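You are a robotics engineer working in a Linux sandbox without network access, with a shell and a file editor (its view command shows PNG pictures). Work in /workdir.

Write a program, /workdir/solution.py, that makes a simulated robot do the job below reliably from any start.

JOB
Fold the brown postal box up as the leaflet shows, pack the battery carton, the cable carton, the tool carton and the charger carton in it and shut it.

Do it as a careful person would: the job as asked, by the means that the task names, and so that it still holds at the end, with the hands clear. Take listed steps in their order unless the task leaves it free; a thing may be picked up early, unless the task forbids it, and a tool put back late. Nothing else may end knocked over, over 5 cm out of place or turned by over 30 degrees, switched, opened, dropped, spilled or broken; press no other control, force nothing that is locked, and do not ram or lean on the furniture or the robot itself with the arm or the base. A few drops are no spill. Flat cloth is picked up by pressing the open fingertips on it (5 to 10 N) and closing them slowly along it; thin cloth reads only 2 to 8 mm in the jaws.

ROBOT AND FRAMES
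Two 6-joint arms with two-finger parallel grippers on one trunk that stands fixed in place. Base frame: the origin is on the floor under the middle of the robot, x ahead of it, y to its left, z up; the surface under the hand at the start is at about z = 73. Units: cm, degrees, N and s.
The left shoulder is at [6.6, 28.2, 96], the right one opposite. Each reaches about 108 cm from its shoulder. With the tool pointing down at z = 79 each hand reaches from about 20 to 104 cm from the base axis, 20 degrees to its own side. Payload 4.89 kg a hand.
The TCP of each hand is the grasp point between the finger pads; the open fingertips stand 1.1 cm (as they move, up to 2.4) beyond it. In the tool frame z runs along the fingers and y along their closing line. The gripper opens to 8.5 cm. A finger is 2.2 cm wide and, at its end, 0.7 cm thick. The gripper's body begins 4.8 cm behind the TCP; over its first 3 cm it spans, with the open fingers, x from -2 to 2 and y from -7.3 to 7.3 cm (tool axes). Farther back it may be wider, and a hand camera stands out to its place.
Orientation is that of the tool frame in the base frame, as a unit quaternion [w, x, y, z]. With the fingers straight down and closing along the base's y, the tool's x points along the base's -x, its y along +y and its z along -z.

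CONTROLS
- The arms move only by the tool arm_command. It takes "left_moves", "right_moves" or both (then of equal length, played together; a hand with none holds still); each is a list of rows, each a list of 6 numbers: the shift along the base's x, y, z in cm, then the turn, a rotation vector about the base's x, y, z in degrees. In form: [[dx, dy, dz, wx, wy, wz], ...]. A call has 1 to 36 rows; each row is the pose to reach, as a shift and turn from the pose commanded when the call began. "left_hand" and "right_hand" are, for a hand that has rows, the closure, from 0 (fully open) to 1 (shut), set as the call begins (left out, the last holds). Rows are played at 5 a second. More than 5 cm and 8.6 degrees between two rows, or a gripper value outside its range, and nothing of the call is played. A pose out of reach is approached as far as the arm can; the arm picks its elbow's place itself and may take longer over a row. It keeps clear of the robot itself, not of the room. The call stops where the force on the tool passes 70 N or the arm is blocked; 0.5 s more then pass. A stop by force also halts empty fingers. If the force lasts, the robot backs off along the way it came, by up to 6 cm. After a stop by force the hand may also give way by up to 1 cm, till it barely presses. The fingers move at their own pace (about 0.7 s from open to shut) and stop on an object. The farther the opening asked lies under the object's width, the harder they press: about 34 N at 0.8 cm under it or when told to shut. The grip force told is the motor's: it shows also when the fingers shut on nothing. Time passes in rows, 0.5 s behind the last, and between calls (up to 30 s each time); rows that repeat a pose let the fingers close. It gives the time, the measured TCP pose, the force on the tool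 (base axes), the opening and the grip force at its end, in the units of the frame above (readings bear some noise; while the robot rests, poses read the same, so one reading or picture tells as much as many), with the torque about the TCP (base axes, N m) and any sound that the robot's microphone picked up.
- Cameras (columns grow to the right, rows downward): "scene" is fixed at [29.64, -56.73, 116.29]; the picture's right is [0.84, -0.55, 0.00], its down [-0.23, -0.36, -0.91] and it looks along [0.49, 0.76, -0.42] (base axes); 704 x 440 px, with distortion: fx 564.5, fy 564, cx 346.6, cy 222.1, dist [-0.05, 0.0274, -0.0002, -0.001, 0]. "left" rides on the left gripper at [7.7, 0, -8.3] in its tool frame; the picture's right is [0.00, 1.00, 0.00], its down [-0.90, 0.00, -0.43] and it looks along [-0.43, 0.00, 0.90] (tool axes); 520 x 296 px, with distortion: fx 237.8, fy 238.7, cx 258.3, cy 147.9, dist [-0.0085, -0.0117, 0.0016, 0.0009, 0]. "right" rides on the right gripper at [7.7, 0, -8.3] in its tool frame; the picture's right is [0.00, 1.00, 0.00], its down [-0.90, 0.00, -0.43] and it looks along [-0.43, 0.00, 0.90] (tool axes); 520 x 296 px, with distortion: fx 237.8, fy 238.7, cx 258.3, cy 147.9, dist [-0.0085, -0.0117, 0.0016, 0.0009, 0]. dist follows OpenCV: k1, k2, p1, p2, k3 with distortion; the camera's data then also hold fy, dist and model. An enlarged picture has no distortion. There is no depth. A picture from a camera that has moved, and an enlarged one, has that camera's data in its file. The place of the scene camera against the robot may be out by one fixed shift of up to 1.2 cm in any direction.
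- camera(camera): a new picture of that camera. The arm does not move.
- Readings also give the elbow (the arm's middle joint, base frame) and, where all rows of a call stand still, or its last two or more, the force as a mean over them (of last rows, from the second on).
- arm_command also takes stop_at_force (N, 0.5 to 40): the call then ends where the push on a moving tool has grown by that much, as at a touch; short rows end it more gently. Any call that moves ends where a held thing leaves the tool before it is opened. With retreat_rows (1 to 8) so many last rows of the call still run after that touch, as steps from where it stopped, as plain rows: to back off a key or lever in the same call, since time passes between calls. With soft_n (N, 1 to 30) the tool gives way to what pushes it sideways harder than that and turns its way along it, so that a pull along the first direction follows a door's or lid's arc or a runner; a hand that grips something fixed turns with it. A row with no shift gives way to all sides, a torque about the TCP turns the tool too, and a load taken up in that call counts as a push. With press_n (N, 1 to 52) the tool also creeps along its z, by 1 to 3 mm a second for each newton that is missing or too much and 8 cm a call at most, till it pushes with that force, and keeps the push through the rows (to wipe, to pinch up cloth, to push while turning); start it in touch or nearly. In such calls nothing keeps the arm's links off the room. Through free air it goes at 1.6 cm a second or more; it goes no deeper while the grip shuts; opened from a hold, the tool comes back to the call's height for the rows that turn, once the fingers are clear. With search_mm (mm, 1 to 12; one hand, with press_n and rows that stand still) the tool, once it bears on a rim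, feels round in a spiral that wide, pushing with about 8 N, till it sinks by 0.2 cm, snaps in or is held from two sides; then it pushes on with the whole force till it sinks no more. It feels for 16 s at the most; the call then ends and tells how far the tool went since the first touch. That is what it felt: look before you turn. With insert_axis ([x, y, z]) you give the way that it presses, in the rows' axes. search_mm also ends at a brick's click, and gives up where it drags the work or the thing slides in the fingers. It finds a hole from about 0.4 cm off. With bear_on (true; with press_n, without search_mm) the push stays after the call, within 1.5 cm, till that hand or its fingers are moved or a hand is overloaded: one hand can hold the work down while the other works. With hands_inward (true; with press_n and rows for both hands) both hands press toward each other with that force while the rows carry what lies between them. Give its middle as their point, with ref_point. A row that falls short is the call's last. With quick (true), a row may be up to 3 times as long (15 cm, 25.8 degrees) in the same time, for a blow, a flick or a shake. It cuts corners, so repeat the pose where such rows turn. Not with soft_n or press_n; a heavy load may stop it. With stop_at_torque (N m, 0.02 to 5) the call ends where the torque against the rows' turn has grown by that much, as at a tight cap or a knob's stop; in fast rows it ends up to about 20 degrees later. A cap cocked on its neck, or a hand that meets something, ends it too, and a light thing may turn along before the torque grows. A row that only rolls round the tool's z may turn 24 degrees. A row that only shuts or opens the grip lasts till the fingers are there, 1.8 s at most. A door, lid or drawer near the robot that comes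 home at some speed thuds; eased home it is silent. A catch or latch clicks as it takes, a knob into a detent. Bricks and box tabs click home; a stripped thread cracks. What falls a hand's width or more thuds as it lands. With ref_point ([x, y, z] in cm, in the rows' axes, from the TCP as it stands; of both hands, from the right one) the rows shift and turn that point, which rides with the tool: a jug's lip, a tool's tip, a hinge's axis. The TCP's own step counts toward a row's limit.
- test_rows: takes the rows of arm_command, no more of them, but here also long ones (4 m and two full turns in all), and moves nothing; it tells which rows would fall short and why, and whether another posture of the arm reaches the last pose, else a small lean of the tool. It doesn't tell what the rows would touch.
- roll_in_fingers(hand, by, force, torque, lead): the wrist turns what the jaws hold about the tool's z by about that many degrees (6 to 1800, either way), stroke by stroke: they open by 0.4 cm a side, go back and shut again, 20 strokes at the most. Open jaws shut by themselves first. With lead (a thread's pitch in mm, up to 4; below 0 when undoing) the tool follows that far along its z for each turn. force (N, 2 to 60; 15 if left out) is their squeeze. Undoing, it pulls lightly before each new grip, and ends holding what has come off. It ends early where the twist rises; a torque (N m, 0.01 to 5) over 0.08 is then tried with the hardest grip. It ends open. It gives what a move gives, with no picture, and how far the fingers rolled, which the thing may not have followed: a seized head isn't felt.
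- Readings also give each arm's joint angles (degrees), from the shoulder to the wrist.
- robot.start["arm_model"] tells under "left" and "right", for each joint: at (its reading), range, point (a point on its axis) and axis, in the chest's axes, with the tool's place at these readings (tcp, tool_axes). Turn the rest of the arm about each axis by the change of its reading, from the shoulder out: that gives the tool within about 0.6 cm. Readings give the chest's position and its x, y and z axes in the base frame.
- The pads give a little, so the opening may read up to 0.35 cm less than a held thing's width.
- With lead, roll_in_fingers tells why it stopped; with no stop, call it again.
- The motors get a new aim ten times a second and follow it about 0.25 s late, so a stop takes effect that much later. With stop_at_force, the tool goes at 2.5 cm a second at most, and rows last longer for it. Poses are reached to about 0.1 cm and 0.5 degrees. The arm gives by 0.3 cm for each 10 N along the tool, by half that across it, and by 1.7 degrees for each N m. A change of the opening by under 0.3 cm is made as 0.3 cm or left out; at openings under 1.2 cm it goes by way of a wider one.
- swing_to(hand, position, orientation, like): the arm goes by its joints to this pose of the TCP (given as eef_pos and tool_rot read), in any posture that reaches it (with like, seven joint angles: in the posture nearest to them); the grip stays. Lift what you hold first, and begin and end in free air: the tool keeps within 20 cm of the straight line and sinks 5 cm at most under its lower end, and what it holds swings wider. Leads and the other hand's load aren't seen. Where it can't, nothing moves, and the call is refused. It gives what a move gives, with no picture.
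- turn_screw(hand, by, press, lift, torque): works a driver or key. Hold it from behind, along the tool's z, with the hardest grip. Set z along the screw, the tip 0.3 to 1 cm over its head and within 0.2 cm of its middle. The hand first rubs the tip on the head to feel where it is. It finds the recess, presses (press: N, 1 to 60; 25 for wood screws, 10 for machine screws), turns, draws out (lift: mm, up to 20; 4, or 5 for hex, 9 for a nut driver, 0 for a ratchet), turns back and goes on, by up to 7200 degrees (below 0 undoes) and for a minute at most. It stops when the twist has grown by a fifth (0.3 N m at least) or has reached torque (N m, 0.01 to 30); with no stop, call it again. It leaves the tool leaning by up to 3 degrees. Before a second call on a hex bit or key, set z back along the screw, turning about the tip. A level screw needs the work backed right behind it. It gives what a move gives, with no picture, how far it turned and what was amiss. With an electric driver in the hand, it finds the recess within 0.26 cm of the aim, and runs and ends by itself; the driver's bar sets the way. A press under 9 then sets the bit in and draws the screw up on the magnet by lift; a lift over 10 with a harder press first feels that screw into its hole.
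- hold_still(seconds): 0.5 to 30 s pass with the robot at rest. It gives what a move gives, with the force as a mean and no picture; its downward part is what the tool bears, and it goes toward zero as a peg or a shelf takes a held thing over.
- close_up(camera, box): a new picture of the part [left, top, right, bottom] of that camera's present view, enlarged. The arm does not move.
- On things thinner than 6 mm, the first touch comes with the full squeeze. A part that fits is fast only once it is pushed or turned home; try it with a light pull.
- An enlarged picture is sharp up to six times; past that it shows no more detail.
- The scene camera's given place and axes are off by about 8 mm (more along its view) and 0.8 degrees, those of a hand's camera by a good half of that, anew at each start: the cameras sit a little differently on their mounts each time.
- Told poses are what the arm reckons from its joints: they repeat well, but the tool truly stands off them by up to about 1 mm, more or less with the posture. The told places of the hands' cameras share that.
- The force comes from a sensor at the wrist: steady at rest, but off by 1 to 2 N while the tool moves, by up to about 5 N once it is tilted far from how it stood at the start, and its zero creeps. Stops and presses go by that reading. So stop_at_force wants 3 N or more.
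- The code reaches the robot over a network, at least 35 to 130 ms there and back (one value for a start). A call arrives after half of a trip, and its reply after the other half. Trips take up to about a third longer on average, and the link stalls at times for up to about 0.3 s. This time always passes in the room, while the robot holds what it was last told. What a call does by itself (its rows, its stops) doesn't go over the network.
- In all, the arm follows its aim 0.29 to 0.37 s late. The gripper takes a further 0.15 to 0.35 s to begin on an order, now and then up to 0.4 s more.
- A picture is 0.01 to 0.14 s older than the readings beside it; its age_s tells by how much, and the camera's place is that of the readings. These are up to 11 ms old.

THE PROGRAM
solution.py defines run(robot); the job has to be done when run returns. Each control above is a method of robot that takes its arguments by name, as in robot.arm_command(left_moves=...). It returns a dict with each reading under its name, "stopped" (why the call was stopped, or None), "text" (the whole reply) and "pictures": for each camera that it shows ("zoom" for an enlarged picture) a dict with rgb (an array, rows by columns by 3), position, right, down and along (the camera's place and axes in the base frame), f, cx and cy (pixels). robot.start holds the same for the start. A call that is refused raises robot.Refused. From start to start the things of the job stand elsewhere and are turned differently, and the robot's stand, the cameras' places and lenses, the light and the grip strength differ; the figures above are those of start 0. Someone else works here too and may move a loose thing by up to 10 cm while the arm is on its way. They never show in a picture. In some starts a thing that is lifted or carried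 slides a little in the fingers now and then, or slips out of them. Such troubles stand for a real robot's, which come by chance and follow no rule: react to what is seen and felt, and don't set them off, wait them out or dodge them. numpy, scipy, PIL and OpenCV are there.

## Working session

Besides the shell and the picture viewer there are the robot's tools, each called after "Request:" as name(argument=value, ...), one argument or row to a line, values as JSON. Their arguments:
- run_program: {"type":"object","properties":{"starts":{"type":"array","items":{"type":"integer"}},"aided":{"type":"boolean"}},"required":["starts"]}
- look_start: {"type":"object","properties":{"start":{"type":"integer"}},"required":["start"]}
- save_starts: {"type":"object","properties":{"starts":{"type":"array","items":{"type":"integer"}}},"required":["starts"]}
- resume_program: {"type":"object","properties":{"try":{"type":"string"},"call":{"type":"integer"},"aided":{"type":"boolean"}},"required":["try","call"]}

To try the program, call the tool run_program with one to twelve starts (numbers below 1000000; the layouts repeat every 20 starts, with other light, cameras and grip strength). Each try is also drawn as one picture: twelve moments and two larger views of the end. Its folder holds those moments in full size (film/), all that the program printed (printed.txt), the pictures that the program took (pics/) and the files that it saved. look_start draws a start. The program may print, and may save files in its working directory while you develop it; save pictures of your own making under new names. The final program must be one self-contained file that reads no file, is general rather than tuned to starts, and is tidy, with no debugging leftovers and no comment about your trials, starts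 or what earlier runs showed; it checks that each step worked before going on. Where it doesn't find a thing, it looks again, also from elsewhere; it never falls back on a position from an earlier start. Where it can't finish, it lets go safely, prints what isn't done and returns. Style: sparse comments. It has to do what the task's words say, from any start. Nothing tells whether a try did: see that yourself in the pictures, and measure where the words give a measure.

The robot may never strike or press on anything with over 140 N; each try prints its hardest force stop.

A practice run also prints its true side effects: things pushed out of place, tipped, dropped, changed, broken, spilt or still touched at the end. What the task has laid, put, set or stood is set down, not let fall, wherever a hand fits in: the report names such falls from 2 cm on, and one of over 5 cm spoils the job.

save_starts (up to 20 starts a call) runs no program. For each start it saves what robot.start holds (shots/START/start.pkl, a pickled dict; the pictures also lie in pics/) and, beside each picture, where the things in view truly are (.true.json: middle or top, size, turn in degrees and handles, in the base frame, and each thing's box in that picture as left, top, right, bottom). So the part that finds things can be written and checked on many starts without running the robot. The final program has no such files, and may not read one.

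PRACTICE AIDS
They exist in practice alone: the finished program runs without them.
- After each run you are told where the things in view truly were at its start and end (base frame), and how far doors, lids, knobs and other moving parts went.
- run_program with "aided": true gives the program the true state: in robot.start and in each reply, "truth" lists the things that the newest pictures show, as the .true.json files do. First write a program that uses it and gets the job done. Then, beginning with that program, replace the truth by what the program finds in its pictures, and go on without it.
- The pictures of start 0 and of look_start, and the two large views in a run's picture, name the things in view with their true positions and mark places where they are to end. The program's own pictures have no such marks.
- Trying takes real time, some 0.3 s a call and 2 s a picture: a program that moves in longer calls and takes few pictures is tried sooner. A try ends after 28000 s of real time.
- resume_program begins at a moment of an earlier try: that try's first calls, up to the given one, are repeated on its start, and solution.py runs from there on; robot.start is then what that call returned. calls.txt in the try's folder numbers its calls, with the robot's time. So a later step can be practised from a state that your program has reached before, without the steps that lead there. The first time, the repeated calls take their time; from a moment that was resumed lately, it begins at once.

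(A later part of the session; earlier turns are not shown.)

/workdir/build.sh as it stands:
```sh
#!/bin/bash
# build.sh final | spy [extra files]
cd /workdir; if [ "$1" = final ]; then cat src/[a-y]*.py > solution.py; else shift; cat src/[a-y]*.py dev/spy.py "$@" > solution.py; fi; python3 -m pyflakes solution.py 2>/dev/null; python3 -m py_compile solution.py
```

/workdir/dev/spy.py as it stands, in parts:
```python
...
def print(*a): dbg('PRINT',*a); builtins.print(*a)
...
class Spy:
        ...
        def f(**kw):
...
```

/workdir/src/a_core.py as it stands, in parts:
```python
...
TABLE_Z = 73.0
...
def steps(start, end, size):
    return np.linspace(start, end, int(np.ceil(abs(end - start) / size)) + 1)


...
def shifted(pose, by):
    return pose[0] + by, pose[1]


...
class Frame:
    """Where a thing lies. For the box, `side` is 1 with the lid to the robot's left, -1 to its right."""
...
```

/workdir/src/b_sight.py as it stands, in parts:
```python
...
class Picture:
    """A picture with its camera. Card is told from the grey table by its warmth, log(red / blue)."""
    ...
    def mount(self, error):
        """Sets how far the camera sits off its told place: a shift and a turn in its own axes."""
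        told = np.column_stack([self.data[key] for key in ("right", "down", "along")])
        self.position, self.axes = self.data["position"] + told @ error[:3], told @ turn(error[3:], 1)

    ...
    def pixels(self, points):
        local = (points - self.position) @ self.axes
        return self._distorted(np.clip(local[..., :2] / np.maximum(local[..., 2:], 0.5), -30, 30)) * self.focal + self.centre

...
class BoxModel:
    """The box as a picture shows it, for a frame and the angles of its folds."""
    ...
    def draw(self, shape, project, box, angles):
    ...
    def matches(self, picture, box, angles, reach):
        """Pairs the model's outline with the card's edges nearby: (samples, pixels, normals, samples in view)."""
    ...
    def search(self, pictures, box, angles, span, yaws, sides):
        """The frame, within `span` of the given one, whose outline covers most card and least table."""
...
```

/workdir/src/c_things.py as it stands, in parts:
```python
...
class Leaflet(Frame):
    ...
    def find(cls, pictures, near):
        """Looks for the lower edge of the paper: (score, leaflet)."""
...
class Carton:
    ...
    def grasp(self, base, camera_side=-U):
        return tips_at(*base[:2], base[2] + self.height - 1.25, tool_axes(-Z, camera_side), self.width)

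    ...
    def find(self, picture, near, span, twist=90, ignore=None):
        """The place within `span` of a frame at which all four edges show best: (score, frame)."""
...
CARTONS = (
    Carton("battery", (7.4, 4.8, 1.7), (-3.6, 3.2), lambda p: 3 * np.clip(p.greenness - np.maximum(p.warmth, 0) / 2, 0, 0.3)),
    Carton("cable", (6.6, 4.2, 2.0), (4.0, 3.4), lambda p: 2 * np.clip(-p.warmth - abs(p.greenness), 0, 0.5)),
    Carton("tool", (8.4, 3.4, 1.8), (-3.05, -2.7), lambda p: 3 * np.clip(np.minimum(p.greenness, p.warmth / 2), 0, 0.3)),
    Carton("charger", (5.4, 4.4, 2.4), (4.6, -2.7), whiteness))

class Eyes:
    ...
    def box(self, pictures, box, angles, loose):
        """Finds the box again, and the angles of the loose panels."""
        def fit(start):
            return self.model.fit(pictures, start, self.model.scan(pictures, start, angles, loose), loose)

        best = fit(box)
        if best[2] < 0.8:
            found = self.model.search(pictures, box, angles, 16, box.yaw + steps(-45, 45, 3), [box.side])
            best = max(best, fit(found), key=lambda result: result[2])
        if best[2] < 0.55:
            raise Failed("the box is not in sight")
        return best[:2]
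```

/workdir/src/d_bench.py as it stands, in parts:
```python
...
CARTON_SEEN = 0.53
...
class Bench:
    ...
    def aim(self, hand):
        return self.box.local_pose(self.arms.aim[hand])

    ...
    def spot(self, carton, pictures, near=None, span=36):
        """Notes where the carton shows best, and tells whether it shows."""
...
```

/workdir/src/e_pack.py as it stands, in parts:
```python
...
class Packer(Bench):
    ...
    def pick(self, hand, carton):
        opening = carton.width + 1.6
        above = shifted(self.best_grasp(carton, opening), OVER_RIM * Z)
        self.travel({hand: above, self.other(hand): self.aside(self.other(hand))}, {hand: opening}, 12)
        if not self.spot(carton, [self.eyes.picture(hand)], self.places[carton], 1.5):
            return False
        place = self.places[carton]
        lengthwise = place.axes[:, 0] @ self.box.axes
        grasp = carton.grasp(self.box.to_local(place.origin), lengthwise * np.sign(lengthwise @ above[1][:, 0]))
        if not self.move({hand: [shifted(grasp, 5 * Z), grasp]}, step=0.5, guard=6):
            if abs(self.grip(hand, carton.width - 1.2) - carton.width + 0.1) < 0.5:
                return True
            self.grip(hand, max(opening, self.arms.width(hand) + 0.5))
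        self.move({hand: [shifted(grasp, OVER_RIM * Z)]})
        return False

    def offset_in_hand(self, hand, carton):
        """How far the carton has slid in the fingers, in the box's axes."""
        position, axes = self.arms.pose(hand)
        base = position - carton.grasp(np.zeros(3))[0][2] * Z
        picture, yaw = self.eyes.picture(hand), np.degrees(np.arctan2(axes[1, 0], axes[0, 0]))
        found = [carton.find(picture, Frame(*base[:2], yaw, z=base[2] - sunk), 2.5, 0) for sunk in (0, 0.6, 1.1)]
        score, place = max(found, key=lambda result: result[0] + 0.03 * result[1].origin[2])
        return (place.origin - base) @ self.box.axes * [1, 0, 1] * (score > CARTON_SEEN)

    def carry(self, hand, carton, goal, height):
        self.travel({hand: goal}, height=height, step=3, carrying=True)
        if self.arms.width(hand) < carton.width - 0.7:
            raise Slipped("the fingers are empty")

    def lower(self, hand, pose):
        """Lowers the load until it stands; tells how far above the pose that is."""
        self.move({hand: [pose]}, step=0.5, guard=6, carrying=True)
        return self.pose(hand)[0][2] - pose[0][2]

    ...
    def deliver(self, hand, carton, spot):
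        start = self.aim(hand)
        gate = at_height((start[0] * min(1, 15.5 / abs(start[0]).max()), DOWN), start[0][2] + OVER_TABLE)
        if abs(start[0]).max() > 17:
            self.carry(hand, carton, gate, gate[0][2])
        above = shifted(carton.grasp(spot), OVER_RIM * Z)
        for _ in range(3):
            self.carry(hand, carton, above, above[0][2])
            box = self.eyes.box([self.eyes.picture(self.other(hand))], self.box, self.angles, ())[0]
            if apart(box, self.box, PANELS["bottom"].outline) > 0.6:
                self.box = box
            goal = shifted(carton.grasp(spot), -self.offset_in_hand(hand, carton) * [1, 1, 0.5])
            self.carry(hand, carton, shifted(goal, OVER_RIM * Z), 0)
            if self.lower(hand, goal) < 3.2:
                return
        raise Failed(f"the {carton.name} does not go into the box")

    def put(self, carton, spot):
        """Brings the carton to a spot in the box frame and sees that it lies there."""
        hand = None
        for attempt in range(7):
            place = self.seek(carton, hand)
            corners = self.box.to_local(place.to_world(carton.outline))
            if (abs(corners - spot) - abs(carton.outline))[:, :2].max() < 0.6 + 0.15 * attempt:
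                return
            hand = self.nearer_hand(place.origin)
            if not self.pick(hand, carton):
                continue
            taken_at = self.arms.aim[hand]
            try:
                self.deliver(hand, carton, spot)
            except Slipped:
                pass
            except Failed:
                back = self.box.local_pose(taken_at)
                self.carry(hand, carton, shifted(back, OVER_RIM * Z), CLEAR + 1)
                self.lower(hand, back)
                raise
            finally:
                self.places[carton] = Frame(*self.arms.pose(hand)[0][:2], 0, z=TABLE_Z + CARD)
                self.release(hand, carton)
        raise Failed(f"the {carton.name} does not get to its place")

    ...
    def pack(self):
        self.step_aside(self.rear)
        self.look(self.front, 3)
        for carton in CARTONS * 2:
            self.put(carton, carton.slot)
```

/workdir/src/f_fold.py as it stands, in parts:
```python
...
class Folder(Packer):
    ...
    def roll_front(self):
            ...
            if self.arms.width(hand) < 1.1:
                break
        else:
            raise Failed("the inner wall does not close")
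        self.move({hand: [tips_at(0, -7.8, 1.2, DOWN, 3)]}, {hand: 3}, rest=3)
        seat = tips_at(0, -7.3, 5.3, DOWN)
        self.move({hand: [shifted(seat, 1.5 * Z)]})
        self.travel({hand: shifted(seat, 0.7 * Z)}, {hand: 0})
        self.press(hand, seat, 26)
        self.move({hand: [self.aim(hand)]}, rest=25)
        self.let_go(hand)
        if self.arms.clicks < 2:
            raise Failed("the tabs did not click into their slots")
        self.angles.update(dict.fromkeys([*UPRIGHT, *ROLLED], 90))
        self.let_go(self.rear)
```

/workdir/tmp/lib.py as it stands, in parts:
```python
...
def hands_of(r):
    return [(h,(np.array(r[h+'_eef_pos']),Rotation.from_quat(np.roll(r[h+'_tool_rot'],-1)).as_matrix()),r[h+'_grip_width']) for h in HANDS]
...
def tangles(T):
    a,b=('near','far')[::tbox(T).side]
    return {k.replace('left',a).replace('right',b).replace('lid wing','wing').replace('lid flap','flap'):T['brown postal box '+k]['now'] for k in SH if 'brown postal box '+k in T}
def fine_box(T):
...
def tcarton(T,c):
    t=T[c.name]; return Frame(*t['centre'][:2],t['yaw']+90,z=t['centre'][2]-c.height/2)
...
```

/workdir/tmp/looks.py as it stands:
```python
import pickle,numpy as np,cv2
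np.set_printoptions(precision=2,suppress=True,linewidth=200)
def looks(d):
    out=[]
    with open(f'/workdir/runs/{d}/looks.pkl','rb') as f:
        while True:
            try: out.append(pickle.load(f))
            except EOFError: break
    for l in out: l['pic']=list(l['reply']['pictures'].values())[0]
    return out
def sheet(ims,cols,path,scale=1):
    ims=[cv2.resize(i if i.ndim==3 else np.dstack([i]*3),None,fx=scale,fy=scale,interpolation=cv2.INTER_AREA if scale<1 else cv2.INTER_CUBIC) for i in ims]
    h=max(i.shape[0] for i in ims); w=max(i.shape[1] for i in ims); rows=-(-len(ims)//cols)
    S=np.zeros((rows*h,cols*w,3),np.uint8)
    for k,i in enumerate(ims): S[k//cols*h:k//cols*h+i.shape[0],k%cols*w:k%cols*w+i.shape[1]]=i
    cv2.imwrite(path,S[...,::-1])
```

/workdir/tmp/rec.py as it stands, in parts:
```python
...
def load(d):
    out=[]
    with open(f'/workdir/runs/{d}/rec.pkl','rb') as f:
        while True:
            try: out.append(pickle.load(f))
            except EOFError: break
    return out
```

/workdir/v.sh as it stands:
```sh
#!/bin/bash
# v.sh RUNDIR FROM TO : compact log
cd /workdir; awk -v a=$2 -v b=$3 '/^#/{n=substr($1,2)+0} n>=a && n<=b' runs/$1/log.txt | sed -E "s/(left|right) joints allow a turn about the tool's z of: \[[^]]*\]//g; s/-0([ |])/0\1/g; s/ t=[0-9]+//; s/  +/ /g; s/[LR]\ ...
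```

View /workdir/runs/036_start4/film.png

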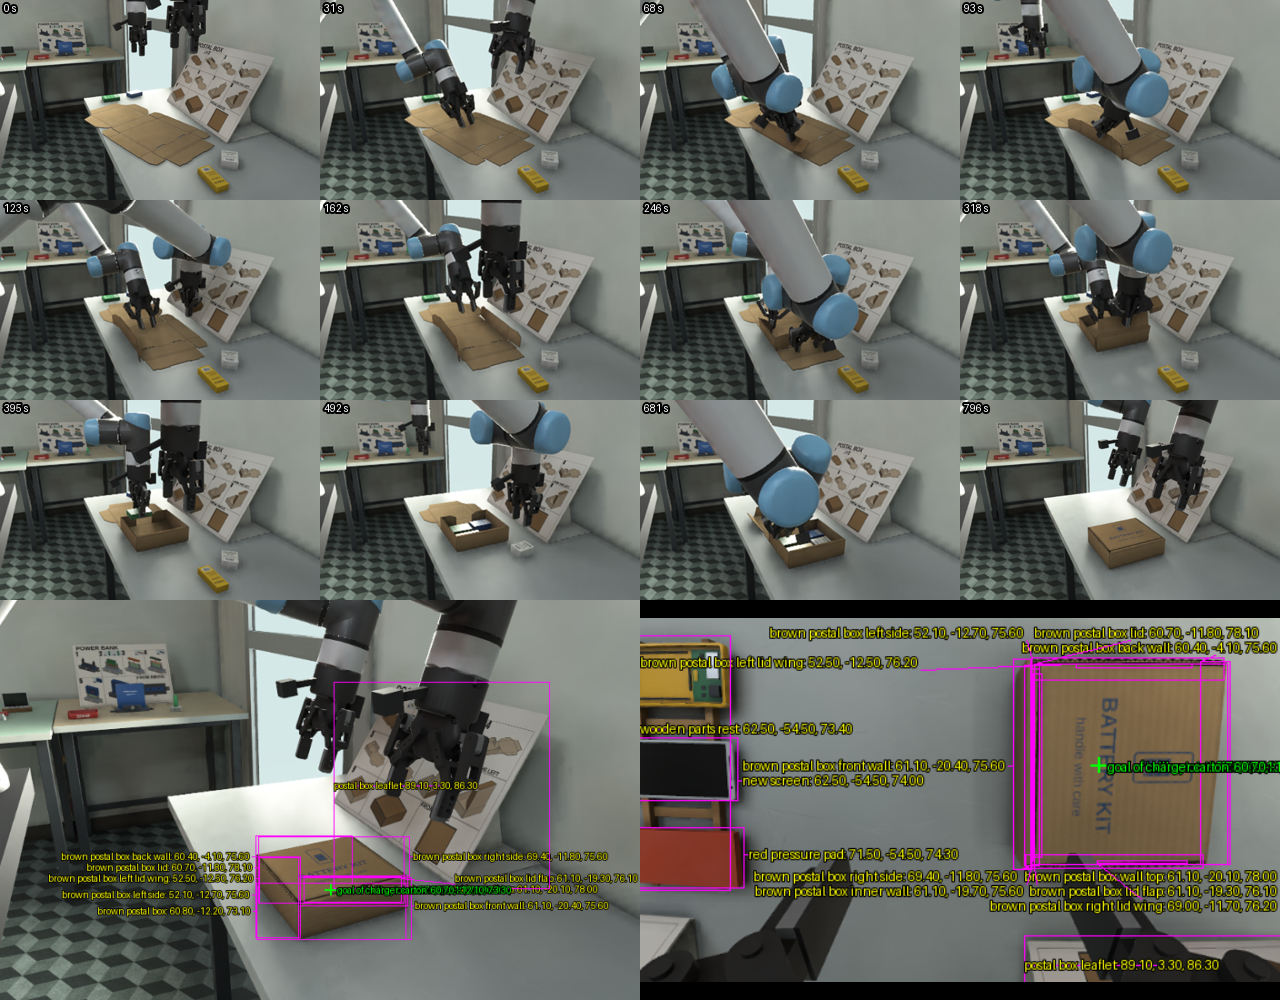

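```bash
cd /workdir && sed -i 's/self.press(hand, seat, 26)/self.press(hand, seat, 23)/; s/self.move({hand: \[self.aim(hand)\]}, rest=25)/self.move({hand: [self.aim(hand)]}, rest=20)/' src/f_fold.py && cat > tmp/anom.py <<'E'
import re,sys,glob,collections
for d in sorted(glob.glob(f'/workdir/runs/{sys.argv[1]}_*')):
    L=open(d+'/log.txt').read().split('\n'); print('==',d.split('/')[-1],end=' ')
    cnt=lambda k:sum(bool(re.search(k,l)) for l in L)
    fits=[(float(re.search(r' (\d\.\d\d) \[',l).group(1)),i) for i,l in enumerate(L) if 'FIT' in l]
    print('pry',cnt(r'pry\.sink'),'bend',cnt(r'^#.*bend:'),'pick',cnt(r'pick\.grip'),'seek',cnt(r'seek\.travel'),'lower',cnt(r'\.lower'),'ear',cnt(r'fold_ear\.travel:'),'roll',cnt(r' roll_front:'),'tuck',cnt(r'tuck_flap:'),'minfit',min(fits)[0])
    for l in L:
        if 'stopped' in l or 'PRINT Could' in l or 'CRASH' in l or 'reach' in l or ('heard' in l and 'click, click' not in l): print('   ',re.sub(r'; the commanded.*','',l)[:230])
E
python3 tmp/anom.py 036; python3 tmp/anom.py 035 | grep -v reach
```

```text
== 036_start1 pry 6 bend 13 pick 4 seek 12 lower 4 ear 4 roll 22 tuck 8 minfit 0.87
    #122 t=318 roll_front: LFe=90 RFe=90 I=55 L(0 1 3|3.5) R(-1 -0 1|2.6) stopped in row 2 (right hand): the held thing left the tool
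    #123 t=319 roll_front: I=59 L(0 2 4|3.5) R(-1 1 0|2.6) stopped in row 2 (right hand): the held thing left the tool
    #303 t=705 shut.wings_in.both: Lid=65 Lw=88 Rw=87 brow[55.0 -12.0 73.1 0] batt[51.5 -8.8 74.1 -90] cabl[59.1 -8.6 74.3 91] tool[52.1 -14.9 74.2 -89] char[59.7 -14.8 74.5 90] L(-1 -0 0|4.5) R(-2 -0 0|4.5) stopped in row 4 (left han
== 036_start10 pry 6 bend 13 pick 4 seek 12 lower 4 ear 4 roll 18 tuck 8 minfit 0.79
== 036_start11 pry 6 bend 13 pick 4 seek 12 lower 4 ear 4 roll 18 tuck 8 minfit 0.57
    #166 t=426 put.deliver.lower:  cabl[54.6 6.4 74.3 -90] L(0 -0 0|4.1) R(0 -0 0|8.5) stopped in row 13 (left hand): the force on the tool changed by as much as was asked
    #182 t=457 put.deliver.lower:  tool[47.5 0.3 74.2 90] L(0 -0 0|8.5) R(0 -0 0|3.4) stopped in row 13 (right hand): the force on the tool changed by as much as was asked
== 036_start4 pry 6 bend 13 pick 5 seek 13 lower 4 ear 4 roll 20 tuck 8 minfit 0.69
    #125 t=337 roll_front: LFe=91 RFe=91 T=97 I=34 L(-1 1 3|3.3) R(-2 1 2|3.2) stopped in row 2 (right hand): the held thing left the tool
    #128 t=342 roll_front: I=60 L(-1 2 4|3.4) R(-1 -0 2|2.5) stopped in row 3 (right hand): the held thing left the tool
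    #199 t=489 deliver.carry.travel:  char[69.8 -19.2 74.2 -83] L(0 -0 -0|8.5) R(1 -0 -0|3.2) stopped in row 12 (right hand): the held thing left the tool
== 036_start5 pry 6 bend 13 pick 4 seek 12 lower 4 ear 4 roll 19 tuck 8 minfit 0.77
    #125 t=331 roll_front: LFe=90 RFe=90 I=61 L(0 2 5|3.4) R(-0 0 -1|2.5) stopped in row 3 (right hand): the held thing left the tool
== 036_start6 pry 6 bend 13 pick 4 seek 12 lower 4 ear 4 roll 21 tuck 8 minfit 0.85
    #128 t=328 roll_front: T=98 I=58 L(1 2 1|3.5) R(-0 -0 1|2.7) stopped in row 3 (right hand): the held thing left the tool
    #158 t=392 put.deliver.lower:  batt[55.4 -11.0 74.2 86] L(1 -0 0|4.8) R(0 -0 0|8.5) stopped in row 13 (left hand): the force on the tool changed by as much as was asked
    #307 t=716 shut.wings_in.both: Lid=47 Lw=96 brow[58.7 -11.9 73.1 -5] batt[55.5 -8.3 74.1 86] cabl[63.0 -8.7 74.3 85] tool[55.6 -14.4 74.2 -95] L(-2 1 0|4.6) R(2 -0 1|4.6) stopped in row 9 (left hand): the held thing left the tool
    #308 t=718 shut.wings_in.both: Lid=52 Rw=89 char[62.8 -14.9 74.5 -95] L(-2 1 -0|4.7) R(2 0 1|4.6) stopped in row 4 (right hand): the held thing left the tool
    #310 t=722 shut.wings_in.both: Lid=65 Lw=88 Rw=87 batt[55.6 -8.8 74.1 86] char[62.9 -15.4 74.5 -94] L(1 1 0|4.6) R(-2 -0 0|4.5) stopped in row 4 (left hand): the held thing left the tool
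== 036_start7 pry 6 bend 13 pick 4 seek 13 lower 4 ear 4 roll 19 tuck 8 minfit 0.7
    #127 t=322 roll_front: I=58 L(-0 1 5|3.5) R(-1 -1 -0|2.6) stopped in row 3 (right hand): the held thing left the tool
== 036_start9 pry 6 bend 13 pick 4 seek 13 lower 4 ear 4 roll 19 tuck 8 minfit 0.85
    #127 t=326 roll_front: F=89 T=97 I=61 L(-2 0 3|3.4) R(-0 0 -1|2.5) stopped in row 3 (right hand): the held thing left the tool
    #188 t=445 put.deliver.lower:  tool[56.4 -7.3 74.2 89] L(-1 -1 0|8.5) R(-0 -0 0|3.4) stopped in row 13 (right hand): the force on the tool changed by as much as was asked
== 035_start0 pry 6 bend 13 pick 5 seek 15 lower 5 ear 4 roll 22 tuck 16 minfit 0.78
    #141 t=366 roll_front: Ls=90 Rs=90 LFe=92 RFe=92 F=90 T=94 I=36 L(0 0 5|3.5) R(0 -0 1|3.3) right joints allow a turn about the tool's z of: [150.0, -200.0] stopped in row 2 (right hand): the held thing left the tool
    #144 t=370 roll_front: T=97 I=58 L(-0 1 4|3.5) R(-0 0 -2|2.6) right joints allow a turn about the tool's z of: [150.0, -200.0] stopped in row 3 (right hand): the held thing left the tool
    PRINT Could not shut the lid: the lid does not stay shut
== 035_start13 pry 6 bend 13 pick 4 seek 12 lower 4 ear 4 roll 18 tuck 8 minfit 0.41
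    #299 t=715 shut.wings_in.both: RBe=90 Lid=43 Lw=89 cabl[54.4 -8.2 74.3 -89] L(-4 0 2|4.6) R(2 2 1|4.5) left joints allow a turn about the tool's z of: [150.0, -190.0] right joints allow a turn about the tool's z of: [220.0, -120.0
    #301 t=720 shut.wings_in.both: Lw=88 Rw=87 brow[50.3 -12.0 73.1 1] L(-1 0 1|4.5) R(-2 2 1|4.3) left joints allow a turn about the tool's z of: [150.0, -190.0] right joints allow a turn about the tool's z of: [230.0, -110.0] stoppe
== 035_start2 pry 6 bend 13 pick 4 seek 12 lower 4 ear 4 roll 21 tuck 8 minfit 0.81
    #124 t=328 roll_front: Ls=89 Rs=89 LFe=92 RFe=92 T=89 I=42 L(-0 -1 2|3.4) R(0 -4 5|3.5) left joints allow a turn about the tool's z of: [180.0, -170.0] stopped in row 2 (left hand): the held thing left the tool
    #158 t=391 put.deliver.lower:  batt[47.0 14.2 74.2 90] L(-0 -0 -0|4.8) R(0 -1 -0|4.6) left joints allow a turn about the tool's z of: [190.0, -150.0] stopped in row 13 (left hand): the force on the tool changed by as much as was a
    #174 t=422 put.deliver.lower:  cabl[54.6 14.0 74.3 90] L(-0 -0 1|4.2) R(0 -1 -1|4.6) left joints allow a turn about the tool's z of: [190.0, -150.0] stopped in row 13 (left hand): the force on the tool changed by as much as was as
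    #206 t=489 put.deliver.lower:  char[55.1 20.2 74.5 -89] L(0 -0 0|8.5) R(0 -1 -1|4.4) right joints allow a turn about the tool's z of: [130.0, -210.0] stopped in row 13 (right hand): the force on the tool changed by as much as was 
    #307 t=720 shut.wings_in.both: Lid=65 Lw=87 Rw=88 L(-2 -2 1|4.6) R(0 -0 0|4.5) left joints allow a turn about the tool's z of: [110.0, -230.0] right joints allow a turn about the tool's z of: [190.0, -150.0] stopped in row 3 (left
== 035_start3 pry 6 bend 13 pick 4 seek 13 lower 4 ear 4 roll 20 tuck 8 minfit 0.85
    #152 t=393 put.deliver.lower:  batt[51.5 9.4 74.1 92] L(0 1 1|4.8) R(-0 0 -0|8.5) left joints allow a turn about the tool's z of: [190.0, -150.0] stopped in row 13 (left hand): the force on the tool changed by as much as was asked
    #168 t=428 put.deliver.lower:  cabl[58.5 9.8 76.0 91] L(1 0 1|4.1) R(0 -0 -0|8.5) left joints allow a turn about the tool's z of: [190.0, -150.0] stopped in row 12 (left hand): the force on the tool changed by as much as was asked
    #209 t=512 pack.put.pick:  L(0 1 1|6.4) R(0 -0 -0|8.5) left joints allow a turn about the tool's z of: [190.0, -150.0] stopped in row 14 (left hand): the force on the tool changed by as much as was asked
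== 035_start7 pry 2 bend 4 pick 0 seek 0 lower 0 ear 0 roll 0 tuck 0 minfit 0.91
== 035_start8 pry 6 bend 13 pick 4 seek 12 lower 4 ear 4 roll 18 tuck 16 minfit 0.81
    #301 t=738 shut.wings_in.both: Lw=88 Rw=87 L(0 1 -1|4.4) R(-0 1 1|4.4) left joints allow a turn about the tool's z of: [150.0, -190.0] right joints allow a turn about the tool's z of: [230.0, -110.0] stopped in row 4 (right hand):
    PRINT Could not shut the lid: the lid does not stay shut
```

```bash
cd /workdir && grep -E "FIT [a-z_.]* 0\.[0-7]" runs/03[56]_*/log.txt | cut -c6-130; ./v.sh 035_start3 146 216 150 | grep -vE "(travel|release|grip): *([LR]\([-0-9 |.]*\) *)*$" | grep -vE "tool|char"
```

```text
035_start0/log.txt:  FIT look.box.fit 0.78 [66.1 -11.8 2.9] err [-0.06  0.07] l=36
035_start0/log.txt:  FIT look.box.fit 0.78 [66.2 -11.8 2.7] err [-0.04  0.07] l=36
035_start13/log.txt:  FIT look.box.fit 0.79 [50.3 -11.9 0.8] err [0.07 0.08] l=37
035_start13/log.txt:  FIT look.box.fit 0.41 [50.6 -11.9 0.8] err [0.42 0.09] l=38
036_start10/log.txt:  FIT look.box.fit 0.79 [66.4 -12.2 1.3] err [0.08 0.04] l=36
036_start10/log.txt:  FIT look.box.fit 0.79 [66.4 -12.2 1.3] err [0.08 0.04] l=36
036_start11/log.txt:  FIT look.box.fit 0.75 [50.6 -12.1 0.5] err [ 0.04 -0.1 ] l=36
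036_start11/log.txt:  FIT look.box.fit 0.57 [50.6 -12.0 1.2] err [-0.01 -0.01] l=37
036_start4/log.txt:  FIT look.box.fit 0.69 [61.0 -12.2 1.4] err [0.09 0.08] l=38
036_start4/log.txt:  FIT look.box.fit 0.69 [61.0 -12.2 1.4] err [0.09 0.08] l=38
036_start5/log.txt:  FIT look.box.fit 0.77 [49.9 -11.9 0.0] err [0.09 0.01] l=37
036_start7/log.txt:  FIT look.box.fit 0.70 [65.5 -11.9 -1.9] err [-0.06  0.06] l=37
036_start7/log.txt:  FIT look.box.fit 0.70 [65.5 -11.9 -1.9] err [-0.06  0.06] l=37
#147 deliver.carry.travel: batt[52.3 21.7 76.8 92] L(0 0 -1|4.8)  
#148 deliver.carry.travel: batt[51.1 9.3 80.1 92] L(0 1 -1|4.8)  
 FIT deliver.box.fit 0.93 [54.9 6.2 1.7] err [ 0.07 -0.17] 
 FIND put.deliver.offset_in_hand batt 0.84 [50.7 9.25 79.56] -178 err [-0.4 -0.05 0.31]
 FIND put.deliver.offset_in_hand batt 0.85 [51.38 9.35 78.96] -178 err [ 0.28 0.05 -0.29]
 FIND put.deliver.offset_in_hand batt 0.53 [51.82 9.36 78.46] -178 err [ 0.72 0.06 -0.79]
#151 deliver.carry.travel: batt[51.5 9.4 80.1 92] L(0 0 -1|4.8)  
 FIND put.seek.spot batt 0.87 [51.61 9.31 73.3 ] 1 err [ 0.11 -0.09 0.05]
 FIND put.seek.spot cabl 0.86 [75.01 42.85 73. ] -74 err [0.11 0.05 0. ]
 FIND put.pick.spot cabl 0.86 [75.01 42.85 73. ] -74 err [0.11 0.05 0. ]
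#161 pack.put.pick: L(0 0 0|5.8)  
#163 deliver.carry.travel: cabl[63.5 22.1 77.2 91] L(0 0 0|4.1)  
#164 deliver.carry.travel: cabl[58.6 9.8 80.6 91] L(0 0 0|4.1)  
 FIT deliver.box.fit 0.88 [54.9 6.3 1.5] err [ 0.1 -0.14] 
 FIND put.deliver.offset_in_hand cabl 0.86 [58.72 9.79 79.57] -179 err [ 0.12 -0.01 -0.03]
 FIND put.deliver.offset_in_hand cabl 0.81 [59.16 9.8 78.97] -179 err [ 0.56 0. -0.63]
 FIND put.deliver.offset_in_hand cabl 0.65 [58.26 9.78 78.47] -179 err [-0.34 -0.02 -1.13]
#169 put.release.grip: cabl[58.7 9.8 75.1 91 tilt15] L(0 1 0|4.6)  
 FIND put.seek.spot cabl 0.87 [58.89 9.8 73.3 ] 1 err [ 0.19 0. -0.8 ]
#177 pack.put.pick:  R(0 0 0|5.0) 
 FIT deliver.box.fit 0.95 [54.8 6.3 1.7] err [ 0.05 -0.05] 
#193 pack.put.pick:  R(-1 0 0|6.0) 
 FIT deliver.box.fit 0.95 [54.8 6.3 1.7] err [ 0.05 -0.06] 
 FIND put.seek.spot batt 0.86 [51.69 9.31 73.3 ] 1 err [ 0.19 -0.09 0.05]
 FIND put.pick.spot batt 0.86 [51.69 9.39 73.3 ] 1 err [ 0.19 -0.01 0.05]
#210 pack.put.pick: L(0 1 0|6.4)  
 FIND put.seek.spot batt 0.86 [51.69 9.31 73.3 ] 1 err [ 0.19 -0.09 0.05]
 FIND put.seek.spot cabl 0.87 [58.89 9.8 73.3 ] 1 err [ 0.19 0. -0.8 ]
```

```bash
cd /workdir/tmp && cat > t2.py <<'E'
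from lib import *
def pics(d):
    from rec import load
    R={n:r for n,_,_,r in load(d) if 'left_eef_pos' in r}; L=looks(d)
    for l in L:
        l['r']=R[max(n for n in R if n<l['n'])]
    return L
def P_(l):
    P=Picture(l['pic'],l['hand'],hands_of(l['r']),l['greys'].get(l['hand'])); P.mount(l['mounts'][l['hand']]); return P
def overlay(l,angles=None,box=None):
    P=P_(l); M=BoxModel(); box=box or fine_box(l['T']); angles=angles or tangles(l['T'])
    im=cv2.resize(l['pic']['rgb'],None,fx=2,fy=2).copy(); m=M.draw(np.multiply(P.seen.shape,2),lambda p:2*P.pixels(p),box,angles)
    cs,_=cv2.findContours(np.uint8(m),cv2.RETR_LIST,cv2.CHAIN_APPROX_NONE); cv2.drawContours(im,cs,-1,(255,0,0),1)
    for p in M.matches(P,box,angles,2)[1]: cv2.circle(im,tuple(np.int32(2*p)),2,(0,255,0),-1)
    c=cv2.resize(np.uint8(127+127*P.card*P.seen),None,fx=2,fy=2)
    return im,c
if __name__=='__main__':
    ims=[]
    L=pics('035_start3'); ims+=[cv2.resize(l['pic']['rgb'],None,fx=2,fy=2) for l in L if l['n'] in (166,172)]
    for d in ('036_start4','036_start11'):
        l=[l for l in pics(d) if l['angles'].get('lid')==36][0]; ims+=overlay(l)
    sheet(ims,2,'o.png',0.6)
E
python3 t2.py; cd ..; ./v.sh 035_start3 166 170;  ./v.sh 035_start3 209 209; grep -o "cabl\[[^]]*\]" runs/035_start3/log.txt | tail -3
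```

```text
#167 deliver.carry.travel: L(-1 0 0|4.1)  
#168 put.deliver.lower: cabl[58.5 9.8 76.0 91] L(1 0 1|4.1)  stopped in row 12 (left hand): the force on the tool changed by as much as was asked; the commanded pose now lies on the
#169 put.release.grip: cabl[58.7 9.8 75.1 91 tilt15] L(0 1 0|4.6)  
#170 pack.put.release: L(0 0 0|4.6)  
#209 pack.put.pick: L(0 1 1|6.4)  stopped in row 14 (left hand): the force on the tool changed by as much as was asked; the commanded pose now lies on the
cabl[59.3 -8.3 74.3 92]
cabl[59.3 -8.5 74.3 92]
cabl[59.6 -8.5 74.3 93]
```

View /workdir/tmp/o.png

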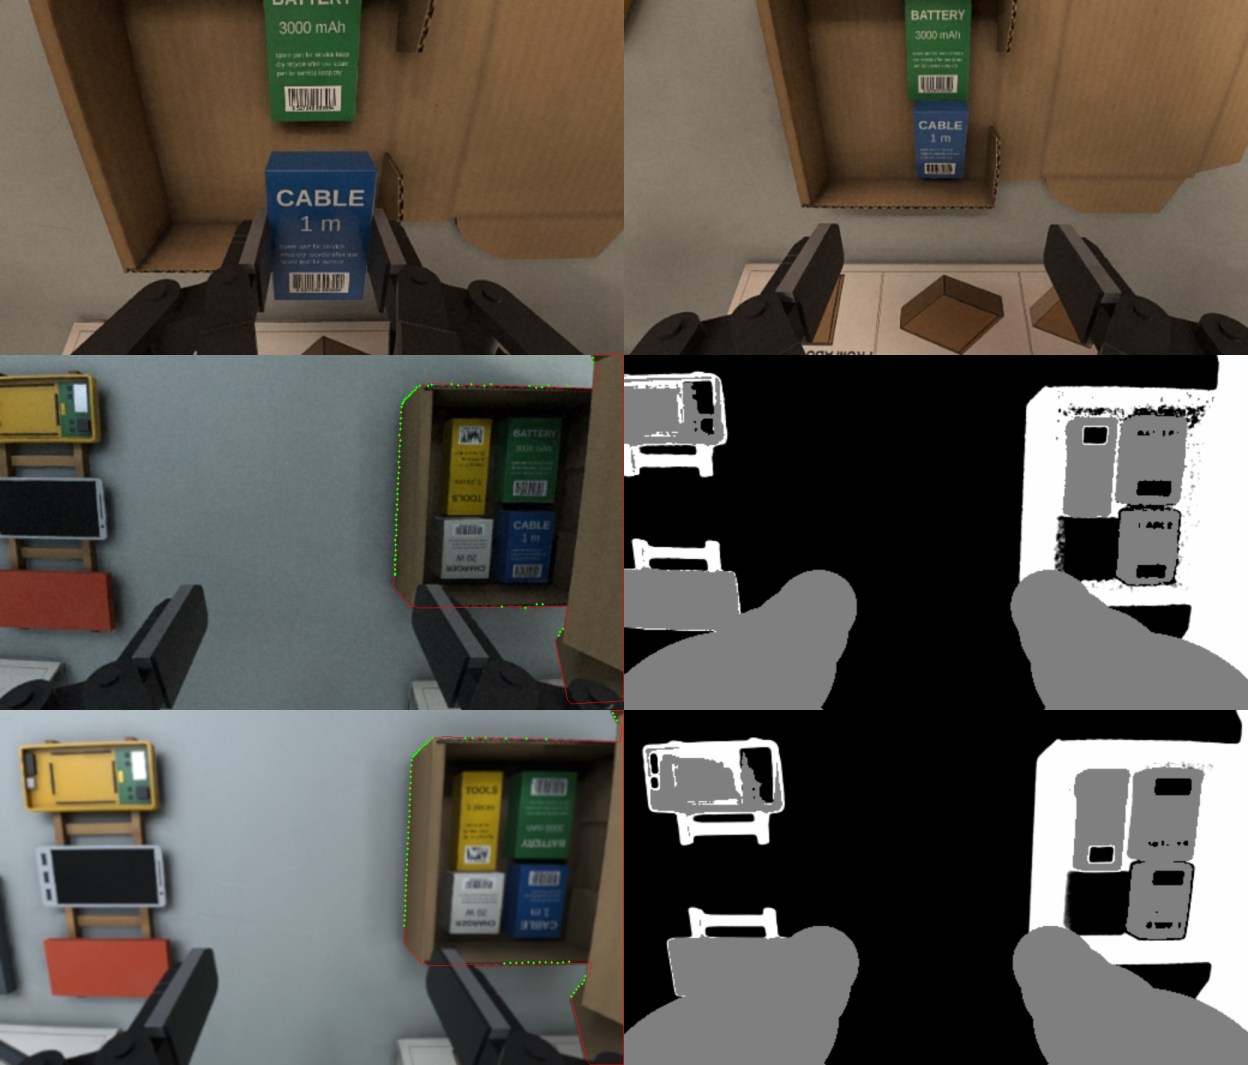

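```bash
cd /workdir/tmp && cat > t3.py <<'E'
from t2 import *
out=[]
for d in sorted(glob.glob('/workdir/runs/03[56]_*')):
    d=d.split('/')[-1]
    for l in pics(d):
        if 'offset_in_hand' not in l['kind']: continue
        h=dict((a,(b,c)) for a,b,c in hands_of(l['r']))[l['hand']]; position,axes=h[0]
        c=min((c for c in CARTONS if c.name in l['T']),key=lambda c:np.linalg.norm(position-l['T'][c.name]['centre']))
        base=position-c.grasp(np.zeros(3))[0][2]*Z; P=P_(l); yaw=np.degrees(np.arctan2(axes[1,0],axes[0,0]))
        S=np.arange(-.6,1.3,.3); t0=time.time()
        F=[c.find(P,Frame(*base[:2],yaw,z=base[2]-s),2.5,0) for s in S]
        t=tcarton(l['T'],c).origin-base
        out.append((d,c.name,t@axes[:,0],-t[2],[f[0] for f in F],[(f[1].origin-base)@axes[:,0] for f in F]))
print(time.time()-t0); pickle.dump(out,open('inhand.pkl','wb'))
E
python3 t3.py; cat > t4.py <<'E'
import pickle,numpy as np
np.set_printoptions(precision=2,suppress=True,linewidth=200)
O=pickle.load(open('inhand.pkl','rb')); S=np.arange(-.6,1.3,.3)
print('true u',np.array([o[2] for o in O]).round(1).__abs__().max(),'sunk',sorted(np.round([o[3] for o in O],2))[-6:])
for name in ('batt','cabl','tool','char'):
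  for T in (0.001,.03,.08):
    E=[]
    for d,n,u,s,sc,us in O:
        if n[:4]!=name: continue
        w=np.exp((np.array(sc)-max(sc))/T); w/=w.sum(); E.append((w@us-u,w@S-s,us[2]-u))
    E=np.array(E); print(name,T,'mean',E.mean(0),'max',abs(E).max(0))
E
python3 t4.py; cd ..; grep -hE "(lower|release[a-z.]*):.*(Be|[^a-z]F|T|I|s)=" runs/03[56]_*/log.txt | cut -c1-110 | head
```

```text
0.05946183204650879
true u 0.2 sunk [np.float64(0.12), np.float64(0.12), np.float64(0.13), np.float64(0.16), np.float64(0.2), np.float64(0.31)]
batt 0.001 mean [-0.02  0.09  0.09] max [0.17 0.26 0.4 ]
batt 0.03 mean [0.06 0.06 0.09] max [0.21 0.22 0.4 ]
batt 0.08 mean [0.11 0.04 0.09] max [0.27 0.17 0.4 ]
cabl 0.001 mean [-0.14  0.23  0.08] max [0.34 0.33 0.32]
cabl 0.03 mean [-0.08  0.18  0.08] max [0.23 0.34 0.32]
cabl 0.08 mean [0.01 0.16 0.08] max [0.21 0.32 0.32]
tool 0.001 mean [ 0.1  -0.04  0.09] max [0.56 0.35 0.24]
tool 0.03 mean [ 0.24 -0.14  0.09] max [0.4  0.2  0.24]
tool 0.08 mean [ 0.26 -0.14  0.09] max [0.4  0.2  0.24]
char 0.001 mean [-0.15  0.27  0.12] max [0.31 0.34 0.31]
char 0.03 mean [-0.16  0.29  0.12] max [0.3  0.38 0.31]
char 0.08 mean [-0.16  0.29  0.12] max [0.3  0.38 0.31]
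#169 t=425 put.release.grip: Ls=89 L(-0 -0 1|4.6) R(-0 -0 0|8.5)
```

```bash
cd /workdir && python3 - <<'E'
def sub(f,a,b,n=1):
    s=open(f).read(); assert s.count(a)>=1,(f,a); open(f,'w').write(s.replace(a,b))
f='src/e_pack.py'
sub(f,'''        found = [carton.find(picture, Frame(*base[:2], yaw, z=base[2] - sunk), 2.5, 0) for sunk in (0, 0.6, 1.1)]
        score, place = max(found, key=lambda result: result[0] + 0.03 * result[1].origin[2])
        return (place.origin - base) @ self.box.axes * [1, 0, 1] * (score > CARTON_SEEN)
''','''        scores, places = zip(*(carton.find(picture, Frame(*base[:2], yaw, z=base[2] - sunk), 2.5, 0)
                               for sunk in steps(-0.6, 1.2, 0.3)))
        middle = np.average([place.origin for place in places], 0, np.exp(20 * np.array(scores)))
        offset = (middle - base) @ self.box.axes * [1, 0, 1]
        return offset * (abs(offset) > 0.45) * (max(scores) > CARTON_SEEN)
''')
sub(f,'''        for _ in range(3):
            self.carry(hand, carton, above, above[0][2])
''','''        dodge = np.zeros(3)
        for attempt in range(4):
            self.carry(hand, carton, above, above[0][2])
''')
sub(f,'''            goal = shifted(carton.grasp(spot), -self.offset_in_hand(hand, carton) * [1, 1, 0.5])
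''','''            goal = shifted(carton.grasp(spot), dodge - self.offset_in_hand(hand, carton) * [1, 1, 0.5])
''')
sub(f,'''            if self.lower(hand, goal) < 3.2:
                return
''','''            short = self.lower(hand, goal)
            on_rim = short > 3.2
            if short < 1.35 or (attempt > 1 and not on_rim):
                return
            dodge += np.sign(spot[0]) * (-0.4 if on_rim else 0.25) * U
''')
sub(f,'''        opening = carton.width + 1.6
''','''        opening = carton.width + (0.9 if self.places[carton].origin[2] > TABLE_Z else 1.6)
''')
sub(f,'''    def put(self, carton, spot):
        """Brings the carton to a spot in the box frame and sees that it lies there."""
        hand = None
''','''    def put(self, carton, spot, slack=0.5):
        """Brings the carton to a spot in the box frame and sees that it lies there."""
        hand, fallen = None, False
''')
sub(f,'''            if (abs(corners - spot) - abs(carton.outline))[:, :2].max() < 0.6 + 0.15 * attempt:
''','''            if not fallen and (abs(corners - spot) - abs(carton.outline))[:, :2].max() < slack + 0.07 * attempt:
''')
sub(f,'''            taken_at = self.arms.aim[hand]
''','''            taken_at, fallen = self.arms.aim[hand], False
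''')
sub(f,'''            except Slipped:
                pass
''','''            except Slipped:
                fallen = True
''')
sub(f,'''        for carton in CARTONS * 2:
            self.put(carton, carton.slot)
''','''        for slack in (0.5, 0.85):
            for carton in CARTONS:
                self.put(carton, carton.slot, slack)
''')
f='src/c_things.py'
sub(f,'(-3.6, 3.2)','(-3.8, 3.2)');sub(f,'(4.0, 3.4)','(4.2, 3.4)');sub(f,'(-3.05, -2.7)','(-3.25, -2.7)');sub(f,'(4.6, -2.7)','(4.7, -2.7)')
sub(f,'best[2] < 0.55','best[2] < 0.5')
E
cat >> tmp/anom.py <<'E'
    last={}
    for l in L:
        for n,x,y,z in re.findall(r' (batt|cabl|tool|char|brow|post)\[(\S+) (\S+) (\S+)',l):
            p=(float(x),float(y))
            if n in last and max(abs(p[0]-last[n][0]),abs(p[1]-last[n][1]))>(0.9 if n!='post' else .1) and not re.search('carry|slide_to|lower',l) and not (n!='post' and re.search('shut|crease',l)): print('    MOVED',n,last[n],p,l[:45])
            last[n]=p
E
sed -i "s/if 'stopped' in l or/if ('stopped' in l and not re.search('(roll_front|both):.*left the tool|lower.* 74.[1-5] .*row 13',l)) or/" tmp/anom.py; python3 tmp/anom.py '03[56]' | grep -E "==|MOVED" | cut -c1-110 | grep -B1 MOVED; ./build.sh spy
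```

```text
(no output)
```

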